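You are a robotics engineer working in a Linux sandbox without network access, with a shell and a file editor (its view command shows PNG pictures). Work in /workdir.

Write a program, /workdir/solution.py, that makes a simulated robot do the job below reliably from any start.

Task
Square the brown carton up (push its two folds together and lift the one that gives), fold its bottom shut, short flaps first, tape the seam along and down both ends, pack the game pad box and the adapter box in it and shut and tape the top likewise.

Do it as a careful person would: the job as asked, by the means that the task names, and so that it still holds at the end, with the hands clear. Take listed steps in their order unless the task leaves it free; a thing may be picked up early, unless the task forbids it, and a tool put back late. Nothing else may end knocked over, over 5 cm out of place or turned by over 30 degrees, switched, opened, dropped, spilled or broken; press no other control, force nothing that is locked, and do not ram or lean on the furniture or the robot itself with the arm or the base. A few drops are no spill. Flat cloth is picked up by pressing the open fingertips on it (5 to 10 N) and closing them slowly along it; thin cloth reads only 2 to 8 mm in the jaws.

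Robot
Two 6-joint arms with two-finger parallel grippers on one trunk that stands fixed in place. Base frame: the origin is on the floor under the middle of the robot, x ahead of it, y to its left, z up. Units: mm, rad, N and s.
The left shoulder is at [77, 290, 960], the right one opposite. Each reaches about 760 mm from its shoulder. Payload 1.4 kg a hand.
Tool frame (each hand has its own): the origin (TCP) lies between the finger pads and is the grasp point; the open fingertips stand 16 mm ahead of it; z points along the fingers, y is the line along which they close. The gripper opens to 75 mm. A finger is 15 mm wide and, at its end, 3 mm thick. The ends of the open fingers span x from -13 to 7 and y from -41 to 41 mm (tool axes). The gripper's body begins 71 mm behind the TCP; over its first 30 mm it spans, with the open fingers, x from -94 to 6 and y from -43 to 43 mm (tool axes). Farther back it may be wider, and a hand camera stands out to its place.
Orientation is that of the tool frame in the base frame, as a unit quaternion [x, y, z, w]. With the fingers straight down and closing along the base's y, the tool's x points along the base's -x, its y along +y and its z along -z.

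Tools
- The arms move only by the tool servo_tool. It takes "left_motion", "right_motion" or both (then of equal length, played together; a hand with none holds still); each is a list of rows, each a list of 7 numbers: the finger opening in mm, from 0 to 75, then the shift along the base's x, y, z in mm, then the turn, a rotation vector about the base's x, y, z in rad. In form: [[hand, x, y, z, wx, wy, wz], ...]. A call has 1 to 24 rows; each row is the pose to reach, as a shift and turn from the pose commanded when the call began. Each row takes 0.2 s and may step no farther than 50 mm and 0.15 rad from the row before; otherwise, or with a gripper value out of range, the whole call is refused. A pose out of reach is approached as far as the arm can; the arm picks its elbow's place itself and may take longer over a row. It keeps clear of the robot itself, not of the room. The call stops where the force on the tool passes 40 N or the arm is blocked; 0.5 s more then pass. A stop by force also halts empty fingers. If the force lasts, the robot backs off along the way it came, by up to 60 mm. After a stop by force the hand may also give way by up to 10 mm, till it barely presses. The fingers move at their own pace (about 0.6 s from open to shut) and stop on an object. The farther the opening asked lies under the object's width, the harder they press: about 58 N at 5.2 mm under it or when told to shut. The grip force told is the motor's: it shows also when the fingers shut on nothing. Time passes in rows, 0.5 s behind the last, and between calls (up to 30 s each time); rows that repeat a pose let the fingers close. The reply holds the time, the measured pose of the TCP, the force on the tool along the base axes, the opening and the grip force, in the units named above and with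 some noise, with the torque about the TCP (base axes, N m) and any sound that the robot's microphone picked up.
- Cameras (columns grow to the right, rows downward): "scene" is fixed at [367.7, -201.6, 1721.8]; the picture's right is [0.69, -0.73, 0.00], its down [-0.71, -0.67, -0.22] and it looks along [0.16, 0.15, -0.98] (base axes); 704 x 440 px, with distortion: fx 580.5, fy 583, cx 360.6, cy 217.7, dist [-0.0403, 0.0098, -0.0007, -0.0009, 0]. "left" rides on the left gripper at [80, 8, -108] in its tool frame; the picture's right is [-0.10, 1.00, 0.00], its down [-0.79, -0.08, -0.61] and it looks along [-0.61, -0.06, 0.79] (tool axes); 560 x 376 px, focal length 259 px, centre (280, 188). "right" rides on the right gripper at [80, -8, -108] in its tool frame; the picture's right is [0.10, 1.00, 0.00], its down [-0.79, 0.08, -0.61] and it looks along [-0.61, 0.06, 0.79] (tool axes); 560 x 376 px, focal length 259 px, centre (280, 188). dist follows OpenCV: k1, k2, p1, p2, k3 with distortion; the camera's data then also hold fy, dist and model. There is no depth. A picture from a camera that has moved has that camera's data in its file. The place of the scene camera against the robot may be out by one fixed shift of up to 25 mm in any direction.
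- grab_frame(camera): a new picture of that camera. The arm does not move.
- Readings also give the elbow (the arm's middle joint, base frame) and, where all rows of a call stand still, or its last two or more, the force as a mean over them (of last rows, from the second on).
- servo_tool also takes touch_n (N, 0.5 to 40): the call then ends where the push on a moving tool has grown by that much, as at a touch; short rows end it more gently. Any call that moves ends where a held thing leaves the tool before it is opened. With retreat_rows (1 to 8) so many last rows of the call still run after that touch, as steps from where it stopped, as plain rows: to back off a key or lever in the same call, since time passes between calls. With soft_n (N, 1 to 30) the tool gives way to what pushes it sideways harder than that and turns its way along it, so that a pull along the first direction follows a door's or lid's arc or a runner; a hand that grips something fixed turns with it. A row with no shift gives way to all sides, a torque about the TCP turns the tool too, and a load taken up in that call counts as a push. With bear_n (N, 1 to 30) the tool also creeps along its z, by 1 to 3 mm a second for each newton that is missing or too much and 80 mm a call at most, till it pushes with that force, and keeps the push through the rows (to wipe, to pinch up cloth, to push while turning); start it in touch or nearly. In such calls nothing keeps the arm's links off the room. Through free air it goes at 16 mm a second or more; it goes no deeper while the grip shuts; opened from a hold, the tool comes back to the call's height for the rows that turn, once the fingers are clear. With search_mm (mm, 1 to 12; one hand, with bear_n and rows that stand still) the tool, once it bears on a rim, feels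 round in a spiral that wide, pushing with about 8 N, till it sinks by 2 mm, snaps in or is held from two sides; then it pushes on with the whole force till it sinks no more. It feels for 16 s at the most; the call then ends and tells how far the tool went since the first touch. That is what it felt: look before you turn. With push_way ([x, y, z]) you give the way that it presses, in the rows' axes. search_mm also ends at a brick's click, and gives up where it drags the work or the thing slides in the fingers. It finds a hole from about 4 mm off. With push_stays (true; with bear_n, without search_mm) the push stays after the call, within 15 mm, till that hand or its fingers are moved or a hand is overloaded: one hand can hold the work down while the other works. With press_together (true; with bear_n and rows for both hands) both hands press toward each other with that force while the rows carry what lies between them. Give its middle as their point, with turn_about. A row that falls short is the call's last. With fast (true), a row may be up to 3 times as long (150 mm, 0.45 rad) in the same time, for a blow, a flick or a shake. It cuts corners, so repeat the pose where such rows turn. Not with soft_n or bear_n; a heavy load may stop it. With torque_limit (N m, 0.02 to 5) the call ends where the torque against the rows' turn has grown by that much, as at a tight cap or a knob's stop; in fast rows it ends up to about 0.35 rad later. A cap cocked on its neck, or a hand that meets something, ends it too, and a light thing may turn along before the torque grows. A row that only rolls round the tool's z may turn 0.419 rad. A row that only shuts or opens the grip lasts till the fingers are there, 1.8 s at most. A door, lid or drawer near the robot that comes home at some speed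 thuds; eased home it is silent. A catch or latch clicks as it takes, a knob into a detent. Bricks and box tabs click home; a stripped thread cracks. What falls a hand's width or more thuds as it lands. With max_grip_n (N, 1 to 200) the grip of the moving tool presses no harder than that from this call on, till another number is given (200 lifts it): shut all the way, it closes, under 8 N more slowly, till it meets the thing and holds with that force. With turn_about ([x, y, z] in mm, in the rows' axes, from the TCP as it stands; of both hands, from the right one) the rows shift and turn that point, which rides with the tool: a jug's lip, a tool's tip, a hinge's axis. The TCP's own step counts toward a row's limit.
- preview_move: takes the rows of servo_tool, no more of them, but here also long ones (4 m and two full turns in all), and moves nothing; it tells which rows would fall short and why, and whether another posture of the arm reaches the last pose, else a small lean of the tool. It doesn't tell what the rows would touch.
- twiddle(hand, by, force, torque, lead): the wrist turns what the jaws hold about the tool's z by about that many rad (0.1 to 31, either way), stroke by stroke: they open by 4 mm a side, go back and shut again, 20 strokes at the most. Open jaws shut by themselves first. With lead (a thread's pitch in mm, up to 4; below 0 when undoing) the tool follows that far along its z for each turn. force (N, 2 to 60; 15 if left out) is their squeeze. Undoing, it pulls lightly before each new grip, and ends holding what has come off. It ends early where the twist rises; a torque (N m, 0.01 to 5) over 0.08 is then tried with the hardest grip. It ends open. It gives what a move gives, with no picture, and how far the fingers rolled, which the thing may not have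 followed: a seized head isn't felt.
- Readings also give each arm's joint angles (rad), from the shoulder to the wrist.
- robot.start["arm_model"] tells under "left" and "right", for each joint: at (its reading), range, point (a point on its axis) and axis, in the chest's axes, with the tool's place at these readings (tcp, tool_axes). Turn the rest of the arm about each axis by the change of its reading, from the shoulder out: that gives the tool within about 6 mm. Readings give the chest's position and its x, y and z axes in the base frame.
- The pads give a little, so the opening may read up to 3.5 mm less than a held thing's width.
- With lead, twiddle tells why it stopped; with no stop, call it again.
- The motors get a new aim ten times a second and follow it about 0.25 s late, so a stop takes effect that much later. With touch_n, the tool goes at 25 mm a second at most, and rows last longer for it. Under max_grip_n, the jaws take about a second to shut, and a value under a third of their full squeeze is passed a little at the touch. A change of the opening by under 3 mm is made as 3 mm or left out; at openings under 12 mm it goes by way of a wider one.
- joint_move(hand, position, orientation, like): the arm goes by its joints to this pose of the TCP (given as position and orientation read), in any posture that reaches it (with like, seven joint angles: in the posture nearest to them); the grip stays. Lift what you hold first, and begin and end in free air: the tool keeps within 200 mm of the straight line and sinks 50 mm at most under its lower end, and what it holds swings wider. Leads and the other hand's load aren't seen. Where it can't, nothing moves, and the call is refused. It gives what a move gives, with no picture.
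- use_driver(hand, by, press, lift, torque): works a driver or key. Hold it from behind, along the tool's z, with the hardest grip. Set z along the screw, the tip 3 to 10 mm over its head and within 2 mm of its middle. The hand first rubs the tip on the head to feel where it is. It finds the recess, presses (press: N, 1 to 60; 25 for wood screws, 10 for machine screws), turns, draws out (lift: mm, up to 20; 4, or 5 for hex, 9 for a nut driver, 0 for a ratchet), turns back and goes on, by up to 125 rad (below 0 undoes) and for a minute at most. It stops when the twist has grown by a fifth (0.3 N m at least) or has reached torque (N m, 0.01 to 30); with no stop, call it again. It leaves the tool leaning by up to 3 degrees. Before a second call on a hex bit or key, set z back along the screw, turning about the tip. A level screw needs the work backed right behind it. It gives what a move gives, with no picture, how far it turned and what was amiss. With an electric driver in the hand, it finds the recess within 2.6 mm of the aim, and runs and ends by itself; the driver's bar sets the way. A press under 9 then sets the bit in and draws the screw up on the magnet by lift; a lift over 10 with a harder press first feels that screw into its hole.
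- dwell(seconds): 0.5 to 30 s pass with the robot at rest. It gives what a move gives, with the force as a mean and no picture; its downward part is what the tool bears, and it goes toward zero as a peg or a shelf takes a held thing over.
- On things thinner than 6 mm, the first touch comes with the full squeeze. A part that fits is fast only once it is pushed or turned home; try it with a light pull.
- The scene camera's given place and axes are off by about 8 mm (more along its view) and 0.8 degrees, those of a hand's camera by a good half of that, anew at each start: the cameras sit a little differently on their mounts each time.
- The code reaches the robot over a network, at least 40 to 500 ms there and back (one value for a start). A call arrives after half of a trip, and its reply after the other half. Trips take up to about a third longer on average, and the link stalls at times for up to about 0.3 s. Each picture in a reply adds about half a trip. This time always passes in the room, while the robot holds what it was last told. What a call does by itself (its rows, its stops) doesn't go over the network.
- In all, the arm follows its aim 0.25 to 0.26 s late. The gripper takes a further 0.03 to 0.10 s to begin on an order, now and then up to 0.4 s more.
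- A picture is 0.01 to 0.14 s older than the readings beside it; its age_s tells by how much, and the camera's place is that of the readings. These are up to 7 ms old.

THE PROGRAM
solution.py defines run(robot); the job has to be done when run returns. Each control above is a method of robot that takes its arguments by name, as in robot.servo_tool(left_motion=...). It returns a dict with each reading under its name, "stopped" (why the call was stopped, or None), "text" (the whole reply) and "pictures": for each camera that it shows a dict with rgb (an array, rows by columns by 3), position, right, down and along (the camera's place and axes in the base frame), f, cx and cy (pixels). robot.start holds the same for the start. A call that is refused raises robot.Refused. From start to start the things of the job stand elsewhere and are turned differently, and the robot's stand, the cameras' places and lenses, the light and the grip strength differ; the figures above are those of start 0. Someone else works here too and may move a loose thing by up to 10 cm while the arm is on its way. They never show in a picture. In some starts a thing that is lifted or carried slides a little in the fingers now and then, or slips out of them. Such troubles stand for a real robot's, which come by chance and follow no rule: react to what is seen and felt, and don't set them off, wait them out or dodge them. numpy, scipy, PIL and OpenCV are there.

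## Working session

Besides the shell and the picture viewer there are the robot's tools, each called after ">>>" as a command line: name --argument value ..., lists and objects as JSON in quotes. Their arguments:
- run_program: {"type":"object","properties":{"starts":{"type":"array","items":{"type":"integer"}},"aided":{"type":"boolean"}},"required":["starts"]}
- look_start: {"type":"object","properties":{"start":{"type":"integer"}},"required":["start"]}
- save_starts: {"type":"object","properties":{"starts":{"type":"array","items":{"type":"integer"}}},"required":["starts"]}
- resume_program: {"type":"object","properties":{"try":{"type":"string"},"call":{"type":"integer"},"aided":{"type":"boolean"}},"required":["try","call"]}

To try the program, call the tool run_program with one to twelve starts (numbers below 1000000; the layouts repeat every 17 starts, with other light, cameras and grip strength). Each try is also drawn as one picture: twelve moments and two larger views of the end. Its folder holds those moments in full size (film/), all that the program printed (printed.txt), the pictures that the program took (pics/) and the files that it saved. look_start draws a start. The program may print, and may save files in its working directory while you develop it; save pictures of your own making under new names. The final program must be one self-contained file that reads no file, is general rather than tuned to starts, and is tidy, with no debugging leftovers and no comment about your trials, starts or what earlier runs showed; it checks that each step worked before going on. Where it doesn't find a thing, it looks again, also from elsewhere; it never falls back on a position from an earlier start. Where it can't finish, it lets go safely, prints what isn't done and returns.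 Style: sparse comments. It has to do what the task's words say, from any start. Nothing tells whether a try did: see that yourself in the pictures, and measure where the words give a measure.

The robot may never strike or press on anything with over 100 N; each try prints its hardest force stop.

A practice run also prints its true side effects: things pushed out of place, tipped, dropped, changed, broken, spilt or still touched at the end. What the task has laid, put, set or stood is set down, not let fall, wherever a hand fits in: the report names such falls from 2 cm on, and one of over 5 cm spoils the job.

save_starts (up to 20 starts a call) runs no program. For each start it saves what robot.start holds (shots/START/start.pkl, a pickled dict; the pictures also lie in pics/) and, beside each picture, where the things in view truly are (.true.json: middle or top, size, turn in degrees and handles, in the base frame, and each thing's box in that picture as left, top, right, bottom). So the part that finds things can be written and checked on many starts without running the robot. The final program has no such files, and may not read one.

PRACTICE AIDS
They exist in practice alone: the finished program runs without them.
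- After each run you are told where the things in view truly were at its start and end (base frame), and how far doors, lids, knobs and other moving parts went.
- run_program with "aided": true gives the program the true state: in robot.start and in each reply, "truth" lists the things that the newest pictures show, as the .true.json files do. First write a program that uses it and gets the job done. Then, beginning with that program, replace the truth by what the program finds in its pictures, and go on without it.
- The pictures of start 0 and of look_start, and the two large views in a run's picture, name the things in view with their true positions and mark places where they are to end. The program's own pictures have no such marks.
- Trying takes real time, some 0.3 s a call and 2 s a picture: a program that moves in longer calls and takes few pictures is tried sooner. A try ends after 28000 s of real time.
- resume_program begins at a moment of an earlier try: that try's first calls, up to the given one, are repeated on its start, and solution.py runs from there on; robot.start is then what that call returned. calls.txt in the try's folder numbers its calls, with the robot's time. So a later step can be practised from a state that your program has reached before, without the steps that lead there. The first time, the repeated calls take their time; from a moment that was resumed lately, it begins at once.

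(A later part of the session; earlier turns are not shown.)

```bash
cd /workdir; for f in core dbg gun0 f0 f1 f2 f3 f4 e4 e7 e9; do echo "#### $f"; if [ $f = core ]; then sed -n 120,218p src/$f.py; else cat src/$f.py; fi; done
```

```text
#### core

# ---------------------------------------------------------------- motion

class Arms:
    def __init__(self, robot):
        self.robot = robot
        self.now, self.force, self.width, self.q, self.heard = {}, {}, {}, {}, []
        self.read(robot.start)
        self.cmd = dict(self.now)
        self.grip = {h: 75.0 for h in HANDS}

    def read(self, reply):
        self.reply = reply
        for line in reply.get("text", "").split("\n"):
            if line.startswith("heard:"):
                self.heard += line[6:].replace(",", " ").split()
        for h in HANDS:
            if h + "_position" in reply:
                self.now[h] = pose(reply[h + "_position"], Rotation.from_quat(reply[h + "_orientation"]).as_matrix())
                self.force[h] = np.array(reply.get(h + "_mean force", reply[h + "_contact_force"]), float)
                self.width[h] = reply[h + "_grip_width"]
                self.q[h] = np.delete(reply[h + "_joint angles"], 2)
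        return reply

    def play(self, tracks, grip=None, **options):
        """Runs through lists of poses, one a row. Returns why it stopped, if it did."""
        self.grip.update(grip or {})
        n = max(len(t) for t in tracks.values())
        tracks = {h: list(t) + [t[-1]] * (n - len(t)) for h, t in tracks.items()}
        for i in range(0, n, 24):
            rows = {}
            for h, track in tracks.items():
                A = self.cmd[h]
                rows[h + "_motion"] = [
                    [float(self.grip[h]), *map(float, T[:3, 3] - A[:3, 3]), *map(float, rotvec(T[:3, :3] @ A[:3, :3].T))]
                    for T in track[i:i + 24]]
            reply = self.read(self.robot.servo_tool(**rows, **options))
            stopped = reply["stopped"] or ("out of reach" if "out of reach" in reply["text"] else None)
            if stopped:
                self.cmd = dict(self.now)
                return stopped
            for h, track in tracks.items():
                self.cmd[h] = track[i:i + 24][-1]
        return None

    def go(self, step=30.0, turn=0.11, rest=0, grip=None, options=None, **ways):
        """Moves each hand straight through its poses; the hands keep in step."""
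        ways = {h: [self.cmd[h]] + (list(w) if isinstance(w, list) else [w]) for h, w in ways.items()}
        legs = max(len(w) for w in ways.values())
        ways = {h: w + [w[-1]] * (legs - len(w)) for h, w in ways.items()}
        tracks = {h: [] for h in ways}
        for k in range(1, legs):
            gaps = [gap(w[k - 1], w[k]) for w in ways.values()]
            n = max(1, math.ceil(max(max(d / step, a / turn) for d, a in gaps)))
            for h, w in ways.items():
                tracks[h] += [blend(w[k - 1], w[k], (i + 1) / n) for i in range(n)]
        return self.play({h: t + [t[-1]] * rest for h, t in tracks.items()}, grip, **(options or {}))

    def fingers(self, rest=3, options=None, **widths):
        return self.play({h: [self.cmd[h]] * rest for h in widths}, widths, **(options or {}))

    def swing(self, grip=None, **goals):
        """Moves through free air along straight lines in joint space."""
        ends = {h: (joints_for(h, self.cmd[h])[0], joints_for(h, T)[0]) for h, T in goals.items()}
        ways = {h: [links_for(h, a + (b - a) * t)[1] for t in np.linspace(0, 1, 41)] for h, (a, b) in ends.items()}
        worst = max(max(d / 42, a / 0.12) for w in ways.values() for d, a in map(gap, w, w[1:]))
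        n = max(1, math.ceil(worst * 40))
        tracks = {h: [links_for(h, a + (b - a) * (i + 1) / n)[1] for i in range(n)] for h, (a, b) in ends.items()}
        return self.play(tracks, grip)


def jacobian(hand, q):
    T = links_for(hand, q)[1]
    J = np.zeros((6, 6))
    for i in range(6):
        U = links_for(hand, q + 1e-4 * np.eye(6)[i])[1]
        J[:, i] = np.r_[(U[:3, 3] - T[:3, 3]) / 1000, rotvec(U[:3, :3] @ T[:3, :3].T)] / 1e-4
    return J


STIFF = vec(80, 80, 80, 10, 10, 10)


def loaded(hand, T, *loads):
    """The command under which the soft arm rests at T while it exerts these forces at these points of the tool."""
    q = joints_for(hand, T)[0]
    wrench = sum(np.r_[f, np.cross(T[:3, :3] @ np.asarray(p, float) / 1000, f)] for f, p in loads)
    return links_for(hand, q + jacobian(hand, q).T @ wrench / STIFF)[1]


def exerted(arms, hand, point):
    """The force that the hand exerts at this point of the tool, judged by how far the joints lag."""
    q = joints_for(hand, arms.now[hand])[0]
    J = jacobian(hand, q)
    arm = arms.now[hand][:3, :3] @ np.asarray(point, float) / 1000
    lever = J[:3] + np.cross(J[3:].T, arm).T
    weight = vec(1, 1, 1, 4, 4, 4)
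    torque = (joints_for(hand, arms.cmd[hand])[0] - q) * STIFF
    return np.linalg.lstsq(lever.T * weight[:, None], torque * weight, rcond=None)[0]
#### dbg

# ---- development only
import os, json, pickle
_LOG=open('log.txt','a')
def log(*a):
    with np.printoptions(precision=1,suppress=True,linewidth=200):
        print(*a,file=_LOG,flush=True)
def st(A,tag='',hands=HANDS):
    for h in hands:
        d=A.now[h][:3,3]-A.cmd[h][:3,3]; w=np.degrees(rotvec(A.now[h][:3,:3]@A.cmd[h][:3,:3].T))
        log(f"{tag} t={A.reply.get('time')} {h[0]}",A.now[h][:3,3],'err',d,np.round(w).astype(int),'F',A.force[h],'w',A.width[h],(A.reply.get('stopped') or '')[:70],*[f'{k}={v}' for k,v in A.reply.items() if 'sound' in k or 'hear' in k])
TRUTH={}
_N=[0]
def snap(A,tag,cams=('scene',),names=None):
    allseen={}
    for c in cams:
        r=A.robot.grab_frame(camera=c)
        _N[0]+=1
        cv2.imwrite(f's{_N[0]:02d}_{tag}_{c}.jpg',r['pictures'][c]['rgb'][:,:,::-1] if c=='scene' else r['pictures'][c]['rgb'][::-1,::-1,::-1])
        seen={t['name']:t for t in r.get('truth',[])}
        TRUTH.update(seen)
        allseen.update(seen)
    sh=lambda n:n.replace('brown carton ','').replace(' flap','').replace('bottom','B').replace('top','T').replace(' ','').replace('front','f').replace('back','b').replace('left','l').replace('right','r').replace('wall','W')
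    log('  ',tag,' '.join(sh(n)+'=%g'%t['now'] for n,t in sorted(allseen.items()) if 'now' in t and abs(t['now'])>1.5 and not (n.endswith('back wall') and any(k.endswith(('left wall','right wall')) for k in allseen))),
        *[f"{sh(n)[-7:]}{[round(v) for v in t.get('centre',t.get('top'))]} y{t.get('yaw')} t{t.get('tilt')}" for n,t in allseen.items() if n in (names or ('brown carton',))])
    return r
def reach(h,Ts,tag=''):
    m=[joints_for(h,T)[1] for T in Ts]
    if min(m)<0.03: log('REACH',tag,h,np.round(m,2).tolist())
REC=[]
_play=Arms.play
def _rec_play(self,*a,**k):
    r=_play(self,*a,**k)
    REC.append(dict(grip=dict(self.grip),cmd=dict(self.cmd),now=dict(self.now),q=dict(self.q),reply={k:v for k,v in self.reply.items() if k not in('pictures','truth')}))
    pickle.dump(REC,open('rec.pkl','wb'))
    return r
Arms.play=_rec_play
def resume(A,run):
    import glob
    rec=pickle.load(open(glob.glob('/workdir/runs/%03d_*/**/rec.pkl'%run,recursive=True)[0],'rb'))
    rec=[r for r in rec if r['reply']['time']<=A.robot.start['time']+1e-6]; r=rec[-1]
    A.cmd=dict(r['cmd']); A.now={**r['now'],**A.now}; A.read(r['reply']); A.grip=dict(r.get('grip',{h:(0 if A.width[h]<50 else 75) for h in HANDS})); REC.extend(rec)
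_read=Arms.read
def _log_read(self,reply):
    extra=[l.replace('approached as far as the arm can','')[:170] for l in reply.get('text','').split('\n') if l and not l.startswith(('stops so far','time','left_','right_','chest','left joints','right joints','stopped: None','truth'))]
    if extra and hasattr(self,'cmd') and reply.get('time')!=self.robot.start['time']: log('   TEXT',extra)
    return _read(self,reply)
Arms.read=_log_read
#### gun0

def tip(p,R,y=0.0,z=16.0):
    return pose(np.asarray(p,float)-R@vec(-3,y,z),R)
def lean(b):
    return aim((0,math.sin(rad(b)),-math.cos(rad(b))),-X)
ROLLER=vec(141.5,-50.5,0)
def hold(gam,flip,u=-58):   # tool in gun frame
    g=rad(gam); return pose((u,-18,-6),aim((math.cos(g),0,-math.sin(g)),flip*vec(-math.sin(g),0,-math.cos(g))))
def lying(x,y,yaw): return pose((x,y,769),rot(Z*rad(yaw)))
def working(p,psi,al):
    t=vec(math.cos(rad(psi)),math.sin(rad(psi)),0); al=rad(al)
    u=-math.cos(al)*Z-math.sin(al)*t; v=-t*math.cos(al)+math.sin(al)*Z
    R=np.c_[u,v,np.cross(u,v)]
    return pose(p-R@ROLLER,R)
def look(eye,target,h='left',floor=775):
    k=SIDE[h]; Rc=np.c_[(-0.10*k,1.0,0),(-0.79,-0.08*k,-0.61),(-0.61,-0.06*k,0.79)]
    u_,_,vt=np.linalg.svd(Rc); Rc=u_@vt
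    a=unit(np.asarray(target,float)-eye); best=None
    for sp in range(0,360,15):
      for off in (0,0.2,0.35):
        d=rot(a*rad(sp))@unit(np.cross(a,vec(.1,.2,1))); r=np.cross(d,a)
        R=rot(off*r)@np.c_[r,d,a]@Rc.T; T=pose(eye-R@vec(80,8*k,-108),R)
        m=min(joints_for(h,T)[1],0.3,(at(T,vec(0,0,16))[2]-floor)/100,(at(T,vec(-44,0,-110))[2]-floor-45)/100)+off*0.05
        if best is None or m>best[0]: best=(m,T)
    if best[0]<0.03: log('LOOK',best[0])
    return best[1]
G=('red tape gun',)
#### f0
PT=vec(-3,0,16)
def tipat(p,R,pt=PT): return pose(p-R@pt,R)
def flapgrip(crease,head,h,side=-1,out=56,tw=-32):
    d=vec(math.cos(rad(head)),math.sin(rad(head)),0)
    z=d*math.cos(rad(h))-Z*math.sin(rad(h))
    return pose(crease-out*z,aim(z,np.cross(Z,d)*side)@rot(Y*rad(tw)))
def pointing(head,pitch):
    d=vec(math.cos(rad(head)),math.sin(rad(head)),0)
    return aim(d*math.cos(rad(pitch))-Z*math.sin(rad(pitch)),-d*math.sin(rad(pitch))-Z*math.cos(rad(pitch)))
def short(C,h,a,off=0,r=55,f=0):
    o=Y*SIDE[h]; a_=rad(a); along=Z*math.cos(a_)-o*math.sin(a_); n=o*math.cos(a_)+Z*math.sin(a_)
    T=C@tipat(110*o+along*r+n*(6+off),pointing(-90*SIDE[h],np.interp(a,[0,90,135],[42,50,62])))
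    return loaded(h,T,(-C[:3,:3]@n*f,PT))
def long_(C,h,a,off=0,r=58,f=0,t=8):
    o=X*SIDE[h]; a_=rad(a); along=Z*math.cos(a_)-o*math.sin(a_); n=o*math.cos(a_)+Z*math.sin(a_)
    T=C@tipat(80*o+4*Z+t*SIDE[h]*Y+along*r+n*(7+off),pointing(-80,30) if h=='left' else pointing(25,34))
    return loaded(h,T,(-C[:3,:3]@n*f,PT))
#### f1
def near(c,yaw,dz=0,h=90,top=922):
    C=pose((*c,top+dz),rot(Z*rad(yaw)))
    return flapgrip(at(C,vec(-81.5,0,0)),yaw,h,-1,56,-3)
def long_(C,h,a,off=0,r=60,f=0,t=0):
    o=X*SIDE[h]; a_=rad(a); along=Z*math.cos(a_)-o*math.sin(a_); n=o*math.cos(a_)+Z*math.sin(a_)
    T=C@tipat(80*o+4*Z+t*Y+along*r+n*(8+off),pointing(-135 if h=='left' else 0,np.interp(a,[20,80],[14,34])))
    return loaded(h,T,(-C[:3,:3]@n*f,PT)) if f else T
def holdpose(C,t=75,f=0,dz=0,x=0):
    T=C@tipat(vec(x,t,4+9+dz),pointing(-90,34))
    return loaded('left',T,(-Z*f,PT))
def carton(A,top=918):
    t=TRUTH['brown carton']; R=rot(Z*rad(t['yaw']+90)); C=pose(vec(*t['centre'][:2],top)+R@vec(81.5,0,0),R); log('C',C[:3,3],t['yaw']+90); return C
#### f2
class Flap:
    def __init__(s,C,hand,out,half,dz,heading,pitches):
        s.hand=hand; s.o=C[:3,:3]@out; s.hinge=at(C,half*out+dz*Z); s.heading=heading+math.degrees(math.atan2(C[1,0],C[0,0])); s.pitches=pitches
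    def normal(s,a): return s.o*math.cos(rad(a))+Z*math.sin(rad(a))
    def pose(s,a,r,off=0,f=0,fa=None):
        T=tipat(s.hinge+r*s.normal(a+90)+(8+off)*s.normal(a),pointing(s.heading,np.interp(a,*s.pitches)))
        return loaded(s.hand,T,(-f*s.normal(a if fa is None else fa),PT))
    def read(s,A):
        d=at(A.now[s.hand],PT)-s.hinge; x,z=-d@s.o,d[2]; r=math.sqrt(max(x*x+z*z-64,1))
        return math.degrees(math.atan2(x,z)+math.atan2(8,r)),r
def capped(f,most): return f*min(1,most/max(np.linalg.norm(f),1e-6))
def fold(A,F,B,hb,end,r0=58,f0=6.,a=-4):
    f=0.7*f0; r=r0; home=F.hinge.copy(); Bp=B.pose(0,hb,-1)
    for k in range(16):
        nxt=min(a+11,end); fa=max(a,0)+3; H=f*math.cos(rad(fa))
        A.go(step=8,**{F.hand:F.pose(nxt,r0+np.clip(0.5*(r0-r),-8,8),0,f,fa),B.hand:B.pose(0,hb,-1,max(H-0.25*f*math.sin(rad(fa)),0))})
        give=(at(A.now[B.hand],PT)-at(Bp,PT))@B.o
        F.hinge=home-F.o*(max(give,-4)+0.9*H)
        a,r=F.read(A); e=exerted(A,F.hand,PT); f=float(np.clip(-e@F.normal(a),0.8*f0,1.5*f0))
        log('a %.0f r %.0f f %.1f tan %.1f'%(a,r,-e@F.normal(a),e@F.normal(a+90)),'give %.0f h %.0f'%(give,(at(A.now[B.hand],PT)-B.hinge)[2]))
        if k%3==2: snap(A,'k%d'%k)
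        if a>end-7: break
    F.hinge=home
def straddle(C,t=75,f=0,dz=0,x=0,pitch=52):
    return loaded('left',C@tipat(vec(x,t,4+9+dz),pointing(-90,pitch)),(-Z*f,PT))
def fetch(A):
    g0=lying(460,-494,0); H1=hold(90,1); T=g0@H1
    A.swing(right=shifted(T,Z*90),grip={'right':55}); A.go(right=T,step=12,rest=2); A.fingers(right=0)
    U=lying(430,-500,52)@H1
    A.go(right=[shifted(T,Z*50),shifted(U,Z*50),U],step=10,rest=2); A.fingers(right=55); A.go(right=shifted(U,Z*90)); snap(A,'park',('right',),G)
    t=TRUTH['red tape gun']; T=lying(*t['centre'][:2],t['yaw'])@hold(70,-1)
    A.swing(right=shifted(T,Z*90)); A.go(right=T,step=12,rest=2); A.fingers(right=0)
    A.go(right=shifted(T,Z*150),step=14)
H2=hold(70,-1); Hi=inv(H2)
def gun(C,s,z,al,f=vec(0,0,0),x=0):
    psi=90+math.degrees(math.atan2(C[1,0],C[0,0]))
    T=working(at(C,vec(x,s,z+7)),psi,al)@H2
    return loaded('right',T,(4.6*Z,at(Hi,vec(8,-8,0))),(C[:3,:3]@np.asarray(f,float),at(Hi,ROLLER)))
def grep(A,C,tag):
    Gp=inv(C)@A.now['right']@Hi; p=at(Gp,ROLLER)-7*Z
    log(tag,'roller',p,'al %.0f roll %.0f'%(math.degrees(math.atan2(-Gp[1,0],-Gp[2,0])),math.degrees(math.asin(Gp[2,2]))),'F',-A.force['right']@C[:3,:3],'L',at(inv(C),at(A.now['left'],PT)),A.reply['stopped'] or '')
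#### f3
def park(A):
    U=lying(430,-500,52)@H2
    A.swing(right=shifted(U,Z*200)); A.go(right=shifted(U,Z*40),step=20); A.go(right=loaded('right',U,(3*Z,at(Hi,vec(8,-8,0)))),step=8,rest=2)
    A.fingers(right=55); A.go(right=shifted(U,Z*120))
#### f4
def vee(h,B,pivot,skew,w=60,out=0,f=0,dz=-21):
    """B: the carton's middle. The open fingertips lie on both sides of one upright edge."""
    s=SIDE[h]; corner=vec(83*s,113*s,dz); b=unit(vec(s,s,0))
    d=rot(Z*rad(skew*s))@-b; y=np.cross(Z,d); y=y*np.sign(y@vec(s,-s,0))
    mid=corner-w/2*vec(y[0],-y[1],0)*1+0
    z=d*math.cos(rad(pivot))-Z*math.sin(rad(pivot))
    T=B@tipat(mid+b*out,aim(z,np.cross(np.cross(z,-Z),z)))
    return loaded(h,T,(-B[:3,:3]@unit(corner*vec(1,1,0))*f+0.5*Z,PT)) if f else T
def rolled(c,kap,th):
    return pose(c,rot(Z*rad(kap))@rot(Y*rad(th))@rot(Z*rad(36.3)))@pose((0,0,21))
#### e4
def run(robot):
    A=Arms(robot)
    PT=vec(-3,0,16)
    L=lambda y,z,b=-28: tip((440,y,z),lean(b))
    Rr=lambda y,z,b=-8: tip((440,y,z),lean(b))
    tips=lambda: [at(A.now[h],PT) for h in HANDS]
    A.swing(left=L(45,860),right=Rr(-375,860),grip={'left':0,'right':0})
    A.go(left=L(42,755),right=Rr(-375,755),rest=1)
    A.go(left=L(42,724),right=Rr(-375,724),step=5,rest=2)
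    zl,zr=[t[2] for t in tips()]
    A.go(left=L(42,zl-3),right=Rr(-375,zr+0),step=5,rest=2)
    A.go(left=L(20,zl-3),right=Rr(-350,zr+0),step=3,rest=2)
    yl,yr=[t[1] for t in tips()]; log(zl,zr,*tips())
    def at_(th,f):
        c,s=math.cos(rad(th)),math.sin(rad(th))
        sh=np.interp(th,[30,90],[0,-130])
        Tl=L(yl+sh+np.interp(th,[30,60,115],[0,-5,5]),zl+np.interp(th,[30,50],[1,14]),np.interp(th,[50,115],[-28,-55]))
        r=np.interp(th,[30,90],[163,152])
        Tr=Rr(yr+sh+163-r*c-3*s,zr+r*s-5*max(c,0)+np.interp(th,[90,170],[0,6]),np.interp(th,[40,115],[-8,-40]))
        d=unit(vec(0,220+160*c,-160*s))
        if th>115: return None,loaded('right',Tr,(vec(0,1.5,-f),PT))
        return loaded('left',Tl,(vec(0,-f*d[1],-4*(th<35)),PT)),loaded('right',Tr,(f*d,PT))
    def arc(ths,fs=None,tag=None):
        fs=fs or [np.interp(t,[8,15,30,60],[22,16,7,4]) for t in ths]
        w=[at_(t,f) for t,f in zip(ths,fs)]
        if ths[0]>115: A.go(right=[b for a,b in w],step=10,rest=2)
        else: A.go(left=[a for a,b in w],right=[b for a,b in w],step=10,rest=2)
        if tag: log(ths[-1],*tips(),A.force['left'],A.force['right'],A.reply['stopped']); snap(A,f'{tag}{ths[-1]}')
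    arc([2,2,8,15],[6,10,22,18])
    arc([22,30,45,60,75,90],None,'th')
    arc([100,115],None,'th')
    arc([116],[8],'th')
    A.go(left=[shifted(A.now['left'],vec(0,60,30)),L(200,950)])
    snap(A,'alone')
    arc([125,135],[7,6],'th')
    arc([145,155],[5,5],'th')
    arc([165],[5],'th')
    arc([150,135,120,105,90,75],[1,1,1,0,0,0],'back')
    A.go(right=shifted(A.cmd['right'],vec(0,-60,80)));snap(A,'free')
    robot.dwell(seconds=20); snap(A,'wait')
#### e7
def flapgrip(crease,head,h,side=-1,out=54,tw=15):
    d=vec(math.cos(rad(head)),math.sin(rad(head)),0)
    z=d*math.cos(rad(h))-Z*math.sin(rad(h))
    return pose(crease-out*z,aim(z,np.cross(Z,d)*side)@rot(Y*rad(tw)))
def run(robot):
    A=Arms(robot); resume(A,14)
    c0=vec(446.5,-186,823)
    T=flapgrip(c0+vec(-51,0,81.5),0,10); reach('right',[T,T@pose((0,0,-50))])
    A.swing(right=shifted(T@pose((0,0,-50)),vec(0,0,90)),grip={'right':60}); A.go(right=[T@pose((0,0,-50)),shifted(T,vec(0,0,-5))],step=12,rest=2); st(A,'at',['right'])
    A.go(right=T,step=3,rest=4,grip={'right':0}); st(A,'grip',['right']); snap(A,'grip')
    def W(phi,lift,c,head,h=None):
        f=rad(phi); z=740+131*math.sin(f)+83*math.cos(f)+lift
        C=pose((*c,z),rot(Z*rad(head))@rot(Y*f))
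        T=flapgrip(at(C,vec(-51,0,81.5)),head,h or phi+3); reach('right',[T],str(phi))
        return loaded('right',T,(Z*1.0,vec(0,0,60)))
    c1=vec(430,-130)
    A.go(right=[W(phi,20,c0[:2]+(c1-c0[:2])*phi/70,45*phi/70) for phi in range(10,71,10)],step=12,turn=0.07,rest=2); snap(A,'70')
    A.go(right=[W(83,12,c1,45)],step=12,turn=0.05,rest=2); st(A,'83',['right']); snap(A,'83')
    A.go(right=W(83,-2,c1,45),step=5,rest=2); st(A,'down',['right']); snap(A,'down')
    A.fingers(right=50); snap(A,'open')
    A.go(right=shifted(A.cmd['right'],vec(10,10,0)),step=5); A.go(right=flapgrip(vec(*c1,1020)+vec(68,68,0),45,60),step=10); snap(A,'free',('scene','right'))
#### e9
def run(robot):
    A=Arms(robot); resume(A,20)
    def near(c,yaw,dz=0,h=90):
        C=pose((*c,922+dz),rot(Z*rad(yaw)))
        return flapgrip(at(C,vec(-81.5,0,0)),yaw,h,-1,56,-3)
    c0=(427,-126); c1=(420,-85)
    A.go(right=near(c0,44,55,72),grip={'right':50}); A.go(right=near(c0,44),step=10,rest=1); A.fingers(right=0)
    A.go(right=[near(c0,44,12),near(c1,0,12),near(c1,0,-1)],step=8,turn=0.08,rest=2); A.fingers(right=50); A.go(right=near(c1,0,55,72),step=15)
    A.swing(right=tipat(vec(430,-300,1080),pointing(50,50)),grip={'right':75}); snap(A,'free')
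    t=TRUTH['brown carton']; yaw=rad(t['yaw']+90); R=rot(Z*yaw); C=pose(vec(*t['centre'][:2],918)+R@vec(81.5,0,0),R); log(C[:3,3],t['yaw'])
    A.swing(grip={'left':75},**{h:short(C,h,0,45) for h in HANDS})
    A.go(rest=2,**{h:short(C,h,0,12) for h in HANDS})
    def rep(tag):
        for h in HANDS:
            o=C[:3,1]*SIDE[h]
            d=at(A.now[h],PT)-C[:3,3]-110*o
            log(tag,h,'ang %.0f r %.0f'%(math.degrees(math.atan2(-d@o,d[2])),math.hypot(d@o,d[2])),'F',A.force[h],A.reply['stopped'] or '')
        snap(A,tag)
    last=0
    for a,f in ((10,1),(30,3),(60,3),(90,3),(115,3),(135,3),(150,4)):
        A.go(step=6,rest=2,**{h:[short(C,h,t,0,f=f) for t in np.linspace(last,a,4)[1:]] for h in HANDS}); rep('a%d'%a); last=a
    robot.dwell(seconds=10)
    A.go(step=8,**{h:[short(C,h,t) for t in (130,110,90,70)]+[short(C,h,60,50)] for h in HANDS}); rep('back')
    robot.dwell(seconds=10); snap(A,'wait')
```

>>> run_program --starts '[35,36,38,39,41,42,44,47]' --aided true

```text
start 35: the program ran to its end; ended at 110 s after 64 calls; force stops 0; side effects: none; picture: runs/053_start35/film.png
truly, at the start (base frame, mm): brown carton middle [480.0, -84.0, 742.0], turned -104.0 degrees; game pad box middle [502.0, 101.0, 760.0], turned -109.0 degrees; brown carton inside top [436.0, -74.0, 823.0], turned -104.0 degrees; adapter box middle [533.0, 203.0, 765.0], turned -94.0 degrees; brown carton back bottom flap middle [353.0, -218.0, 751.0], turned to 0.0 degrees (shut 90.0, open 0.0); brown carton back wall middle [442.0, -240.0, 751.0], turned to 178.0 degrees (shut 90.0, open 0.0); brown carton front bottom flap middle [391.0, -63.0, 742.0], turned to 0.0 degrees (shut 90.0, open 0.0); brown carton left bottom flap middle [402.0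, -34.0, 748.0], turned to 0.0 degrees (shut 90.0, open 0.0); brown carton left wall middle [487.0, -55.0, 748.0], turned to 2.0 degrees (shut 90.0, open 0.0); brown carton back top flap middle [530.0, -261.0, 751.0], turned to 0.0 degrees (shut 90.0, open 0.0); brown carton front top flap middle [569.0, -106.0, 742.0], turned to 0.0 degrees (shut 90.0, open 0.0); brown carton left top flap middle [572.0, -76.0, 748.0], turned to 0.0 degrees (shut 90.0, open 0.0); red tape gun middle [502.0, -482.0, 769.0], turned 15.0 degrees
truly, at the end (base frame, mm): brown carton middle [480.0, -84.0, 742.0], turned -104.0 degrees; game pad box middle [502.0, 101.0, 760.0], turned -109.0 degrees; brown carton inside top [436.0, -74.0, 823.0], turned -104.0 degrees; adapter box middle [533.0, 203.0, 765.0], turned -94.0 degrees; brown carton right bottom flap middle [350.0, -248.0, 745.0], turned to -0.0 degrees (shut 90.0, open 0.0); brown carton back bottom flap middle [353.0, -218.0, 751.0], turned to 0.0 degrees (shut 90.0, open 0.0); brown carton right wall middle [435.0, -269.0, 745.0], turned to 2.0 degrees (shut 90.0, open 0.0); brown carton back wall middle [442.0, -240.0, 751.0], turned to 178.0 degrees (shut 90.0, open 0.0); red tape gun middle [502.0, -482.0, 769.0], turned 15.0 degrees; brown carton back top flap middle [530.0, -261.0, 751.0], turned to 0.0 degrees (shut 90.0, open 0.0); brown carton left bottom flap middle [402.0, -34.0, 748.0], turned to 0.0 degrees (shut 90.0, open 0.0)
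truly, parts that move: brown carton back bottom flap turns from 90 (shut) to 0 (open) degrees: 0 at the start, 0 to 0 on the way, 0 at the end; brown carton back wall turns from 90 (shut) to 0 (open) degrees: 178 at the start, 178 to 178 on the way, 178 at the end; brown carton front bottom flap turns from 90 (shut) to 0 (open) degrees: 0 at the start, 0 to 0 on the way, 0 at the end; brown carton left bottom flap turns from 90 (shut) to 0 (open) degrees: 0 at the start, 0 to 0 on the way, 0 at the end; brown carton left wall turns from 90 (shut) to 0 (open) degrees: 2 at the start, 2 to 2 on the way, 2 at the end; brown carton back top flap turns from 90 (shut) to 0 (open) degrees: 0 at the start, 0 to 0 on the way, 0 at the end; brown carton front top flap turns from 90 (shut) to 0 (open) degrees: 0 at the start, 0 to 0 on the way, 0 at the end; brown carton left top flap turns from 90 (shut) to 0 (open) degrees: 0 at the start, 0 to 0 on the way, 0 at the end

start 36: the program ran to its end; ended at 85 s after 64 calls; force stops 0; side effects: none; picture: runs/053_start36/film.png
truly, at the start (base frame, mm): brown carton middle [281.0, -117.0, 742.0], turned -57.0 degrees; game pad box middle [389.0, 94.0, 760.0], turned -101.0 degrees; brown carton inside top [243.0, -141.0, 823.0], turned -57.0 degrees; adapter box middle [331.0, 220.0, 765.0], turned -74.0 degrees; brown carton back wall middle [367.0, -251.0, 751.0], turned to 178.0 degrees (shut 90.0, open 0.0); brown carton back bottom flap middle [291.0, -301.0, 751.0], turned to 0.0 degrees (shut 90.0, open 0.0); brown carton back top flap middle [444.0, -202.0, 751.0], turned to 0.0 degrees (shut 90.0, open 0.0); brown carton left wall middle [264.0, -92.0, 748.0], turned to 2.0 degrees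 (shut 90.0, open 0.0); brown carton front bottom flap middle [204.0, -166.0, 742.0], turned to 0.0 degrees (shut 90.0, open 0.0); brown carton left top flap middle [338.0, -44.0, 748.0], turned to 0.0 degrees (shut 90.0, open 0.0); brown carton left bottom flap middle [191.0, -139.0, 748.0], turned to 0.0 degrees (shut 90.0, open 0.0); brown carton front top flap middle [357.0, -67.0, 742.0], turned to 0.0 degrees (shut 90.0, open 0.0); red tape gun middle [332.0, -498.0, 769.0], turned 5.0 degrees; leaflet middle [708.0, -180.0, 873.0], turned -73.0 degrees
truly, at the end (base frame, mm): brown carton middle [281.0, -117.0, 742.0], turned -57.0 degrees; game pad box middle [389.0, 94.0, 760.0], turned -101.0 degrees; brown carton inside top [243.0, -141.0, 823.0], turned -57.0 degrees; adapter box middle [331.0, 220.0, 765.0], turned -74.0 degrees; brown carton back bottom flap middle [291.0, -301.0, 751.0], turned to 0.0 degrees (shut 90.0, open 0.0); red tape gun middle [332.0, -498.0, 769.0], turned 5.0 degrees; brown carton back wall middle [367.0, -251.0, 751.0], turned to 178.0 degrees (shut 90.0, open 0.0); brown carton front bottom flap middle [204.0, -166.0, 742.0], turned to 0.0 degrees (shut 90.0, open 0.0); brown carton left bottom flap middle [191.0, -139.0, 748.0], turned to 0.0 degrees (shut 90.0, open 0.0); brown carton back top flap middle [444.0, -202.0, 751.0], turned to 0.0 degrees (shut 90.0, open 0.0); brown carton left wall middle [264.0, -92.0, 748.0], turned to 2.0 degrees (shut 90.0, open 0.0); brown carton left top flap middle [338.0, -44.0, 748.0], turned to 0.0 degrees (shut 90.0, open 0.0)
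truly, parts that move: brown carton back wall turns from 90 (shut) to 0 (open) degrees: 178 at the start, 178 to 178 on the way, 178 at the end; brown carton back bottom flap turns from 90 (shut) to 0 (open) degrees: 0 at the start, 0 to 0 on the way, 0 at the end; brown carton back top flap turns from 90 (shut) to 0 (open) degrees: 0 at the start, 0 to 0 on the way, 0 at the end; brown carton left wall turns from 90 (shut) to 0 (open) degrees: 2 at the start, 2 to 2 on the way, 2 at the end; brown carton front bottom flap turns from 90 (shut) to 0 (open) degrees: 0 at the start, 0 to 0 on the way, 0 at the end; brown carton left top flap turns from 90 (shut) to 0 (open) degrees: 0 at the start, 0 to 0 on the way, 0 at the end; brown carton left bottom flap turns from 90 (shut) to 0 (open) degrees: 0 at the start, 0 to 0 on the way, 0 at the end; brown carton front top flap turns from 90 (shut) to 0 (open) degrees: 0 at the start, 0 to 0 on the way, 0 at the end

start 38: the program ran to its end; ended at 108 s after 64 calls; force stops 0; side effects: none; picture: runs/053_start38/film.png
truly, at the start (base frame, mm): game pad box middle [502.0, 145.0, 760.0], turned -100.0 degrees; brown carton inside top [501.0, -59.0, 823.0], turned -125.0 degrees; adapter box middle [480.0, 257.0, 765.0], turned -70.0 degrees; brown carton left bottom flap middle [483.0, -10.0, 748.0], turned to 0.0 degrees (shut 90.0, open 0.0); brown carton front bottom flap middle [463.0, -32.0, 742.0], turned to 0.0 degrees (shut 90.0, open 0.0); red tape gun middle [501.0, -538.0, 769.0], turned 14.0 degrees; brown carton right wall middle [428.0, -240.0, 745.0], turned to 2.0 degrees (shut 90.0, open 0.0); brown carton right bottom flap middle [356.0, -190.0, 745.0], turned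 to -0.0 degrees (shut 90.0, open 0.0); brown carton right top flap middle [499.0, -290.0, 745.0], turned to -0.0 degrees (shut 90.0, open 0.0); brown carton back wall middle [445.0, -215.0, 751.0], turned to 178.0 degrees (shut 90.0, open 0.0); brown carton back bottom flap middle [371.0, -163.0, 751.0], turned to 0.0 degrees (shut 90.0, open 0.0); brown carton back top flap middle [520.0, -268.0, 751.0], turned to 0.0 degrees (shut 90.0, open 0.0); brown carton left wall middle [555.0, -60.0, 748.0], turned to 2.0 degrees (shut 90.0, open 0.0); brown carton left top flap middle [626.0, -111.0, 748.0], turned to 0.0 degrees (shut 90.0, open 0.0)
truly, at the end (base frame, mm): brown carton middle [537.0, -85.0, 742.0], turned -125.0 degrees; game pad box middle [502.0, 145.0, 760.0], turned -100.0 degrees; brown carton inside top [501.0, -59.0, 823.0], turned -125.0 degrees; adapter box middle [480.0, 257.0, 765.0], turned -70.0 degrees; brown carton right bottom flap middle [356.0, -190.0, 745.0], turned to -0.0 degrees (shut 90.0, open 0.0); brown carton right wall middle [428.0, -240.0, 745.0], turned to 2.0 degrees (shut 90.0, open 0.0); brown carton back bottom flap middle [371.0, -163.0, 751.0], turned to 0.0 degrees (shut 90.0, open 0.0); brown carton back wall middle [445.0, -215.0, 751.0], turned to 178.0 degrees (shut 90.0, open 0.0); red tape gun middle [501.0, -538.0, 769.0], turned 14.0 degrees; brown carton back top flap middle [520.0, -268.0, 751.0], turned to 0.0 degrees (shut 90.0, open 0.0)
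truly, parts that move: brown carton left bottom flap turns from 90 (shut) to 0 (open) degrees: 0 at the start, 0 to 0 on the way, 0 at the end; brown carton front bottom flap turns from 90 (shut) to 0 (open) degrees: 0 at the start, 0 to 0 on the way, 0 at the end; brown carton right wall turns from 90 (shut) to 0 (open) degrees: 2 at the start, 2 to 2 on the way, 2 at the end; brown carton right bottom flap turns from 90 (shut) to 0 (open) degrees: -0 at the start, -0 to -0 on the way, -0 at the end; brown carton right top flap turns from 90 (shut) to 0 (open) degrees: -0 at the start, -0 to -0 on the way, -0 at the end; brown carton back wall turns from 90 (shut) to 0 (open) degrees: 178 at the start, 178 to 178 on the way, 178 at the end; brown carton back bottom flap turns from 90 (shut) to 0 (open) degrees: 0 at the start, 0 to 0 on the way, 0 at the end; brown carton back top flap turns from 90 (shut) to 0 (open) degrees: 0 at the start, 0 to 0 on the way, 0 at the end

start 39: the program ran to its end; ended at 104 s after 64 calls; force stops 0; side effects: none; picture: runs/053_start39/film.png
truly, at the start (base frame, mm): brown carton middle [394.0, -104.0, 742.0], turned -111.0 degrees; game pad box middle [360.0, 179.0, 760.0], turned -94.0 degrees; brown carton inside top [353.0, -88.0, 823.0], turned -111.0 degrees; adapter box middle [364.0, 284.0, 765.0], turned -97.0 degrees; brown carton back bottom flap middle [251.0, -220.0, 751.0], turned to 0.0 degrees (shut 90.0, open 0.0); brown carton front bottom flap middle [309.0, -71.0, 742.0], turned to 0.0 degrees (shut 90.0, open 0.0); brown carton back wall middle [336.0, -253.0, 751.0], turned to 178.0 degrees (shut 90.0, open 0.0); brown carton left bottom flap middle [324.0, -44.0, 748.0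], turned to 0.0 degrees (shut 90.0, open 0.0); brown carton left wall middle [405.0, -76.0, 748.0], turned to 2.0 degrees (shut 90.0, open 0.0); brown carton back top flap middle [421.0, -286.0, 751.0], turned to 0.0 degrees (shut 90.0, open 0.0); brown carton front top flap middle [479.0, -138.0, 742.0], turned to 0.0 degrees (shut 90.0, open 0.0); brown carton left top flap middle [486.0, -108.0, 748.0], turned to 0.0 degrees (shut 90.0, open 0.0); red tape gun middle [388.0, -487.0, 769.0], turned 17.0 degrees
truly, at the end (base frame, mm): brown carton middle [394.0, -104.0, 742.0], turned -111.0 degrees; game pad box middle [360.0, 179.0, 760.0], turned -94.0 degrees; brown carton inside top [353.0, -88.0, 823.0], turned -111.0 degrees; adapter box middle [364.0, 284.0, 765.0], turned -97.0 degrees; brown carton right bottom flap middle [243.0, -249.0, 745.0], turned to -0.0 degrees (shut 90.0, open 0.0); brown carton right wall middle [325.0, -281.0, 745.0], turned to 2.0 degrees (shut 90.0, open 0.0); brown carton back bottom flap middle [251.0, -220.0, 751.0], turned to 0.0 degrees (shut 90.0, open 0.0); red tape gun middle [388.0, -487.0, 769.0], turned 17.0 degrees; brown carton back wall middle [336.0, -253.0, 751.0], turned to 178.0 degrees (shut 90.0, open 0.0); brown carton back top flap middle [421.0, -286.0, 751.0], turned to 0.0 degrees (shut 90.0, open 0.0); brown carton left bottom flap middle [324.0, -44.0, 748.0], turned to 0.0 degrees (shut 90.0, open 0.0); brown carton front bottom flap middle [309.0, -71.0, 742.0], turned to 0.0 degrees (shut 90.0, open 0.0)
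truly, parts that move: brown carton back bottom flap turns from 90 (shut) to 0 (open) degrees: 0 at the start, 0 to 0 on the way, 0 at the end; brown carton front bottom flap turns from 90 (shut) to 0 (open) degrees: 0 at the start, 0 to 0 on the way, 0 at the end; brown carton back wall turns from 90 (shut) to 0 (open) degrees: 178 at the start, 178 to 178 on the way, 178 at the end; brown carton left bottom flap turns from 90 (shut) to 0 (open) degrees: 0 at the start, 0 to 0 on the way, 0 at the end; brown carton left wall turns from 90 (shut) to 0 (open) degrees: 2 at the start, 2 to 2 on the way, 2 at the end; brown carton back top flap turns from 90 (shut) to 0 (open) degrees: 0 at the start, 0 to 0 on the way, 0 at the end; brown carton front top flap turns from 90 (shut) to 0 (open) degrees: 0 at the start, 0 to 0 on the way, 0 at the end; brown carton left top flap turns from 90 (shut) to 0 (open) degrees: 0 at the start, 0 to 0 on the way, 0 at the end

start 41: the program ran to its end; ended at 108 s after 64 calls; force stops 0; side effects: none; picture: runs/053_start41/film.png
truly, at the start (base frame, mm): brown carton middle [472.0, -162.0, 742.0], turned -74.0 degrees; game pad box middle [472.0, 99.0, 760.0], turned -86.0 degrees; brown carton inside top [429.0, -174.0, 823.0], turned -74.0 degrees; adapter box middle [536.0, 241.0, 765.0], turned -113.0 degrees; brown carton left bottom flap middle [380.0, -157.0, 748.0], turned to 0.0 degrees (shut 90.0, open 0.0); brown carton front bottom flap middle [384.0, -187.0, 742.0], turned to 0.0 degrees (shut 90.0, open 0.0); brown carton left wall middle [464.0, -133.0, 748.0], turned to 2.0 degrees (shut 90.0, open 0.0); brown carton back bottom flap middle [427.0, -341.0, 751.0], turned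 to 0.0 degrees (shut 90.0, open 0.0); brown carton left top flap middle [548.0, -110.0, 748.0], turned to 0.0 degrees (shut 90.0, open 0.0); brown carton back wall middle [515.0, -316.0, 751.0], turned to 178.0 degrees (shut 90.0, open 0.0); brown carton front top flap middle [560.0, -138.0, 742.0], turned to 0.0 degrees (shut 90.0, open 0.0); brown carton back top flap middle [603.0, -291.0, 751.0], turned to 0.0 degrees (shut 90.0, open 0.0)
truly, at the end (base frame, mm): brown carton middle [472.0, -162.0, 742.0], turned -74.0 degrees; game pad box middle [472.0, 99.0, 760.0], turned -86.0 degrees; brown carton inside top [429.0, -174.0, 823.0], turned -74.0 degrees; adapter box middle [536.0, 241.0, 765.0], turned -113.0 degrees; brown carton back bottom flap middle [427.0, -341.0, 751.0], turned to 0.0 degrees (shut 90.0, open 0.0); brown carton right bottom flap middle [439.0, -369.0, 745.0], turned to -0.0 degrees (shut 90.0, open 0.0); brown carton front bottom flap middle [384.0, -187.0, 742.0], turned to 0.0 degrees (shut 90.0, open 0.0); brown carton left bottom flap middle [380.0, -157.0, 748.0], turned to 0.0 degrees (shut 90.0, open 0.0); red tape gun middle [482.0, -517.0, 769.0], turned 10.0 degrees; brown carton back wall middle [515.0, -316.0, 751.0], turned to 178.0 degrees (shut 90.0, open 0.0)
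truly, parts that move: brown carton left bottom flap turns from 90 (shut) to 0 (open) degrees: 0 at the start, 0 to 0 on the way, 0 at the end; brown carton front bottom flap turns from 90 (shut) to 0 (open) degrees: 0 at the start, 0 to 0 on the way, 0 at the end; brown carton left wall turns from 90 (shut) to 0 (open) degrees: 2 at the start, 2 to 2 on the way, 2 at the end; brown carton back bottom flap turns from 90 (shut) to 0 (open) degrees: 0 at the start, 0 to 0 on the way, 0 at the end; brown carton left top flap turns from 90 (shut) to 0 (open) degrees: 0 at the start, 0 to 0 on the way, 0 at the end; brown carton back wall turns from 90 (shut) to 0 (open) degrees: 178 at the start, 178 to 178 on the way, 178 at the end; brown carton front top flap turns from 90 (shut) to 0 (open) degrees: 0 at the start, 0 to 0 on the way, 0 at the end; brown carton back top flap turns from 90 (shut) to 0 (open) degrees: 0 at the start, 0 to 0 on the way, 0 at the end

start 42: the program ran to its end; ended at 93 s after 64 calls; force stops 0; side effects: none; picture: runs/053_start42/film.png
truly, at the start (base frame, mm): brown carton middle [405.0, -14.0, 742.0], turned -104.0 degrees; game pad box middle [450.0, 175.0, 760.0], turned -90.0 degrees; brown carton inside top [362.0, -3.0, 823.0], turned -104.0 degrees; adapter box middle [449.0, 257.0, 765.0], turned -82.0 degrees; brown carton back bottom flap middle [278.0, -147.0, 751.0], turned to 0.0 degrees (shut 90.0, open 0.0); brown carton front bottom flap middle [317.0, 8.0, 742.0], turned to 0.0 degrees (shut 90.0, open 0.0); brown carton left bottom flap middle [328.0, 37.0, 748.0], turned to 0.0 degrees (shut 90.0, open 0.0); brown carton back wall middle [367.0, -169.0, 751.0], turned to 178.0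 degrees (shut 90.0, open 0.0); brown carton left wall middle [413.0, 15.0, 748.0], turned to 2.0 degrees (shut 90.0, open 0.0); brown carton back top flap middle [455.0, -191.0, 751.0], turned to 0.0 degrees (shut 90.0, open 0.0); brown carton front top flap middle [494.0, -36.0, 742.0], turned to 0.0 degrees (shut 90.0, open 0.0); brown carton left top flap middle [497.0, -6.0, 748.0], turned to 0.0 degrees (shut 90.0, open 0.0)
truly, at the end (base frame, mm): brown carton middle [405.0, -14.0, 742.0], turned -104.0 degrees; game pad box middle [450.0, 175.0, 760.0], turned -90.0 degrees; brown carton inside top [362.0, -3.0, 823.0], turned -104.0 degrees; adapter box middle [449.0, 257.0, 765.0], turned -82.0 degrees; brown carton right bottom flap middle [274.0, -177.0, 745.0], turned to -0.0 degrees (shut 90.0, open 0.0); red tape gun middle [439.0, -445.0, 769.0], turned 6.0 degrees; brown carton right wall middle [359.0, -198.0, 745.0], turned to 2.0 degrees (shut 90.0, open 0.0); brown carton back bottom flap middle [278.0, -147.0, 751.0], turned to 0.0 degrees (shut 90.0, open 0.0); brown carton left bottom flap middle [328.0, 37.0, 748.0], turned to 0.0 degrees (shut 90.0, open 0.0); brown carton back wall middle [367.0, -169.0, 751.0], turned to 178.0 degrees (shut 90.0, open 0.0); brown carton front bottom flap middle [317.0, 8.0, 742.0], turned to 0.0 degrees (shut 90.0, open 0.0); brown carton right top flap middle [444.0, -219.0, 745.0], turned to -0.0 degrees (shut 90.0, open 0.0); brown carton back top flap middle [455.0, -191.0, 751.0], turned to 0.0 degrees (shut 90.0, open 0.0); brown carton left wall middle [413.0, 15.0, 748.0], turned to 2.0 degrees (shut 90.0, open 0.0)
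truly, parts that move: brown carton back bottom flap turns from 90 (shut) to 0 (open) degrees: 0 at the start, 0 to 0 on the way, 0 at the end; brown carton front bottom flap turns from 90 (shut) to 0 (open) degrees: 0 at the start, 0 to 0 on the way, 0 at the end; brown carton left bottom flap turns from 90 (shut) to 0 (open) degrees: 0 at the start, 0 to 0 on the way, 0 at the end; brown carton back wall turns from 90 (shut) to 0 (open) degrees: 178 at the start, 178 to 178 on the way, 178 at the end; brown carton left wall turns from 90 (shut) to 0 (open) degrees: 2 at the start, 2 to 2 on the way, 2 at the end; brown carton back top flap turns from 90 (shut) to 0 (open) degrees: 0 at the start, 0 to 0 on the way, 0 at the end; brown carton front top flap turns from 90 (shut) to 0 (open) degrees: 0 at the start, 0 to 0 on the way, 0 at the end; brown carton left top flap turns from 90 (shut) to 0 (open) degrees: 0 at the start, 0 to 0 on the way, 0 at the end

start 44: the program ran to its end; ended at 96 s after 64 calls; force stops 0; side effects: none; picture: runs/053_start44/film.png
truly, at the start (base frame, mm): brown carton middle [428.0, -19.0, 742.0], turned -100.0 degrees; game pad box middle [473.0, 204.0, 760.0], turned -89.0 degrees; brown carton inside top [384.0, -12.0, 823.0], turned -100.0 degrees; adapter box middle [413.0, 302.0, 765.0], turned -92.0 degrees; red tape gun middle [421.0, -470.0, 769.0], turned 0.0 degrees; brown carton left bottom flap middle [347.0, 25.0, 748.0], turned to 0.0 degrees (shut 90.0, open 0.0); brown carton right bottom flap middle [310.0, -192.0, 745.0], turned to -0.0 degrees (shut 90.0, open 0.0); brown carton front bottom flap middle [338.0, -4.0, 742.0], turned to 0.0 degrees (shut 90.0, open 0.0);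 brown carton right wall middle [396.0, -207.0, 745.0], turned to 2.0 degrees (shut 90.0, open 0.0); brown carton left wall middle [433.0, 10.0, 748.0], turned to 2.0 degrees (shut 90.0, open 0.0); brown carton back bottom flap middle [311.0, -162.0, 751.0], turned to 0.0 degrees (shut 90.0, open 0.0); brown carton back wall middle [401.0, -177.0, 751.0], turned to 178.0 degrees (shut 90.0, open 0.0); brown carton back top flap middle [492.0, -192.0, 751.0], turned to 0.0 degrees (shut 90.0, open 0.0); brown carton left top flap middle [519.0, -4.0, 748.0], turned to 0.0 degrees (shut 90.0, open 0.0); brown carton front top flap middle [518.0, -34.0, 742.0], turned to 0.0 degrees (shut 90.0, open 0.0)
truly, at the end (base frame, mm): brown carton middle [428.0, -19.0, 742.0], turned -100.0 degrees; game pad box middle [473.0, 204.0, 760.0], turned -89.0 degrees; brown carton inside top [384.0, -12.0, 823.0], turned -100.0 degrees; adapter box middle [413.0, 302.0, 765.0], turned -92.0 degrees; brown carton right bottom flap middle [310.0, -192.0, 745.0], turned to -0.0 degrees (shut 90.0, open 0.0); red tape gun middle [421.0, -470.0, 769.0], turned 0.0 degrees; brown carton back bottom flap middle [311.0, -162.0, 751.0], turned to 0.0 degrees (shut 90.0, open 0.0); brown carton right wall middle [396.0, -207.0, 745.0], turned to 2.0 degrees (shut 90.0, open 0.0); brown carton left bottom flap middle [347.0, 25.0, 748.0], turned to 0.0 degrees (shut 90.0, open 0.0); brown carton back wall middle [401.0, -177.0, 751.0], turned to 178.0 degrees (shut 90.0, open 0.0); brown carton front bottom flap middle [338.0, -4.0, 742.0], turned to 0.0 degrees (shut 90.0, open 0.0); brown carton left wall middle [433.0, 10.0, 748.0], turned to 2.0 degrees (shut 90.0, open 0.0); brown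 carton back top flap middle [492.0, -192.0, 751.0], turned to 0.0 degrees (shut 90.0, open 0.0)
truly, parts that move: brown carton left bottom flap turns from 90 (shut) to 0 (open) degrees: 0 at the start, 0 to 0 on the way, 0 at the end; brown carton right bottom flap turns from 90 (shut) to 0 (open) degrees: -0 at the start, -0 to -0 on the way, -0 at the end; brown carton front bottom flap turns from 90 (shut) to 0 (open) degrees: 0 at the start, 0 to 0 on the way, 0 at the end; brown carton right wall turns from 90 (shut) to 0 (open) degrees: 2 at the start, 2 to 2 on the way, 2 at the end; brown carton left wall turns from 90 (shut) to 0 (open) degrees: 2 at the start, 2 to 2 on the way, 2 at the end; brown carton back bottom flap turns from 90 (shut) to 0 (open) degrees: 0 at the start, 0 to 0 on the way, 0 at the end; brown carton back wall turns from 90 (shut) to 0 (open) degrees: 178 at the start, 178 to 178 on the way, 178 at the end; brown carton back top flap turns from 90 (shut) to 0 (open) degrees: 0 at the start, 0 to 0 on the way, 0 at the end

start 47: the program ran to its end; ended at 100 s after 64 calls; force stops 0; side effects: none; picture: runs/053_start47/film.png
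truly, at the start (base frame, mm): brown carton middle [447.0, -14.0, 742.0], turned -74.0 degrees; game pad box middle [410.0, 184.0, 760.0], turned -103.0 degrees; brown carton inside top [404.0, -27.0, 823.0], turned -74.0 degrees; adapter box middle [472.0, 278.0, 765.0], turned -94.0 degrees; brown carton front bottom flap middle [359.0, -40.0, 742.0], turned to 0.0 degrees (shut 90.0, open 0.0); brown carton left bottom flap middle [355.0, -10.0, 748.0], turned to 0.0 degrees (shut 90.0, open 0.0); brown carton back bottom flap middle [404.0, -193.0, 751.0], turned to 0.0 degrees (shut 90.0, open 0.0); brown carton left wall middle [439.0, 15.0, 748.0], turned to 2.0 degrees (shut 90.0, open 0.0); brown carton back wall middle [492.0, -168.0, 751.0], turned to 178.0 degrees (shut 90.0, open 0.0); brown carton left top flap middle [523.0, 39.0, 748.0], turned to 0.0 degrees (shut 90.0, open 0.0); brown carton front top flap middle [535.0, 11.0, 742.0], turned to 0.0 degrees (shut 90.0, open 0.0); brown carton back top flap middle [579.0, -142.0, 751.0], turned to 0.0 degrees (shut 90.0, open 0.0); red tape gun middle [443.0, -430.0, 769.0], turned -7.0 degrees
truly, at the end (base frame, mm): game pad box middle [410.0, 184.0, 760.0], turned -103.0 degrees; brown carton inside top [404.0, -27.0, 823.0], turned -74.0 degrees; adapter box middle [472.0, 278.0, 765.0], turned -94.0 degrees; red tape gun middle [443.0, -430.0, 769.0], turned -7.0 degrees; brown carton right bottom flap middle [416.0, -221.0, 745.0], turned to -0.0 degrees (shut 90.0, open 0.0); brown carton back bottom flap middle [404.0, -193.0, 751.0], turned to 0.0 degrees (shut 90.0, open 0.0); brown carton left bottom flap middle [355.0, -10.0, 748.0], turned to 0.0 degrees (shut 90.0, open 0.0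); brown carton left wall middle [439.0, 15.0, 748.0], turned to 2.0 degrees (shut 90.0, open 0.0); brown carton front bottom flap middle [359.0, -40.0, 742.0], turned to 0.0 degrees (shut 90.0, open 0.0)
truly, parts that move: brown carton front bottom flap turns from 90 (shut) to 0 (open) degrees: 0 at the start, 0 to 0 on the way, 0 at the end; brown carton left bottom flap turns from 90 (shut) to 0 (open) degrees: 0 at the start, 0 to 0 on the way, 0 at the end; brown carton back bottom flap turns from 90 (shut) to 0 (open) degrees: 0 at the start, 0 to 0 on the way, 0 at the end; brown carton left wall turns from 90 (shut) to 0 (open) degrees: 2 at the start, 2 to 2 on the way, 2 at the end; brown carton back wall turns from 90 (shut) to 0 (open) degrees: 178 at the start, 178 to 178 on the way, 178 at the end; brown carton left top flap turns from 90 (shut) to 0 (open) degrees: 0 at the start, 0 to 0 on the way, 0 at the end; brown carton front top flap turns from 90 (shut) to 0 (open) degrees: 0 at the start, 0 to 0 on the way, 0 at the end; brown carton back top flap turns from 90 (shut) to 0 (open) degrees: 0 at the start, 0 to 0 on the way, 0 at the end
```

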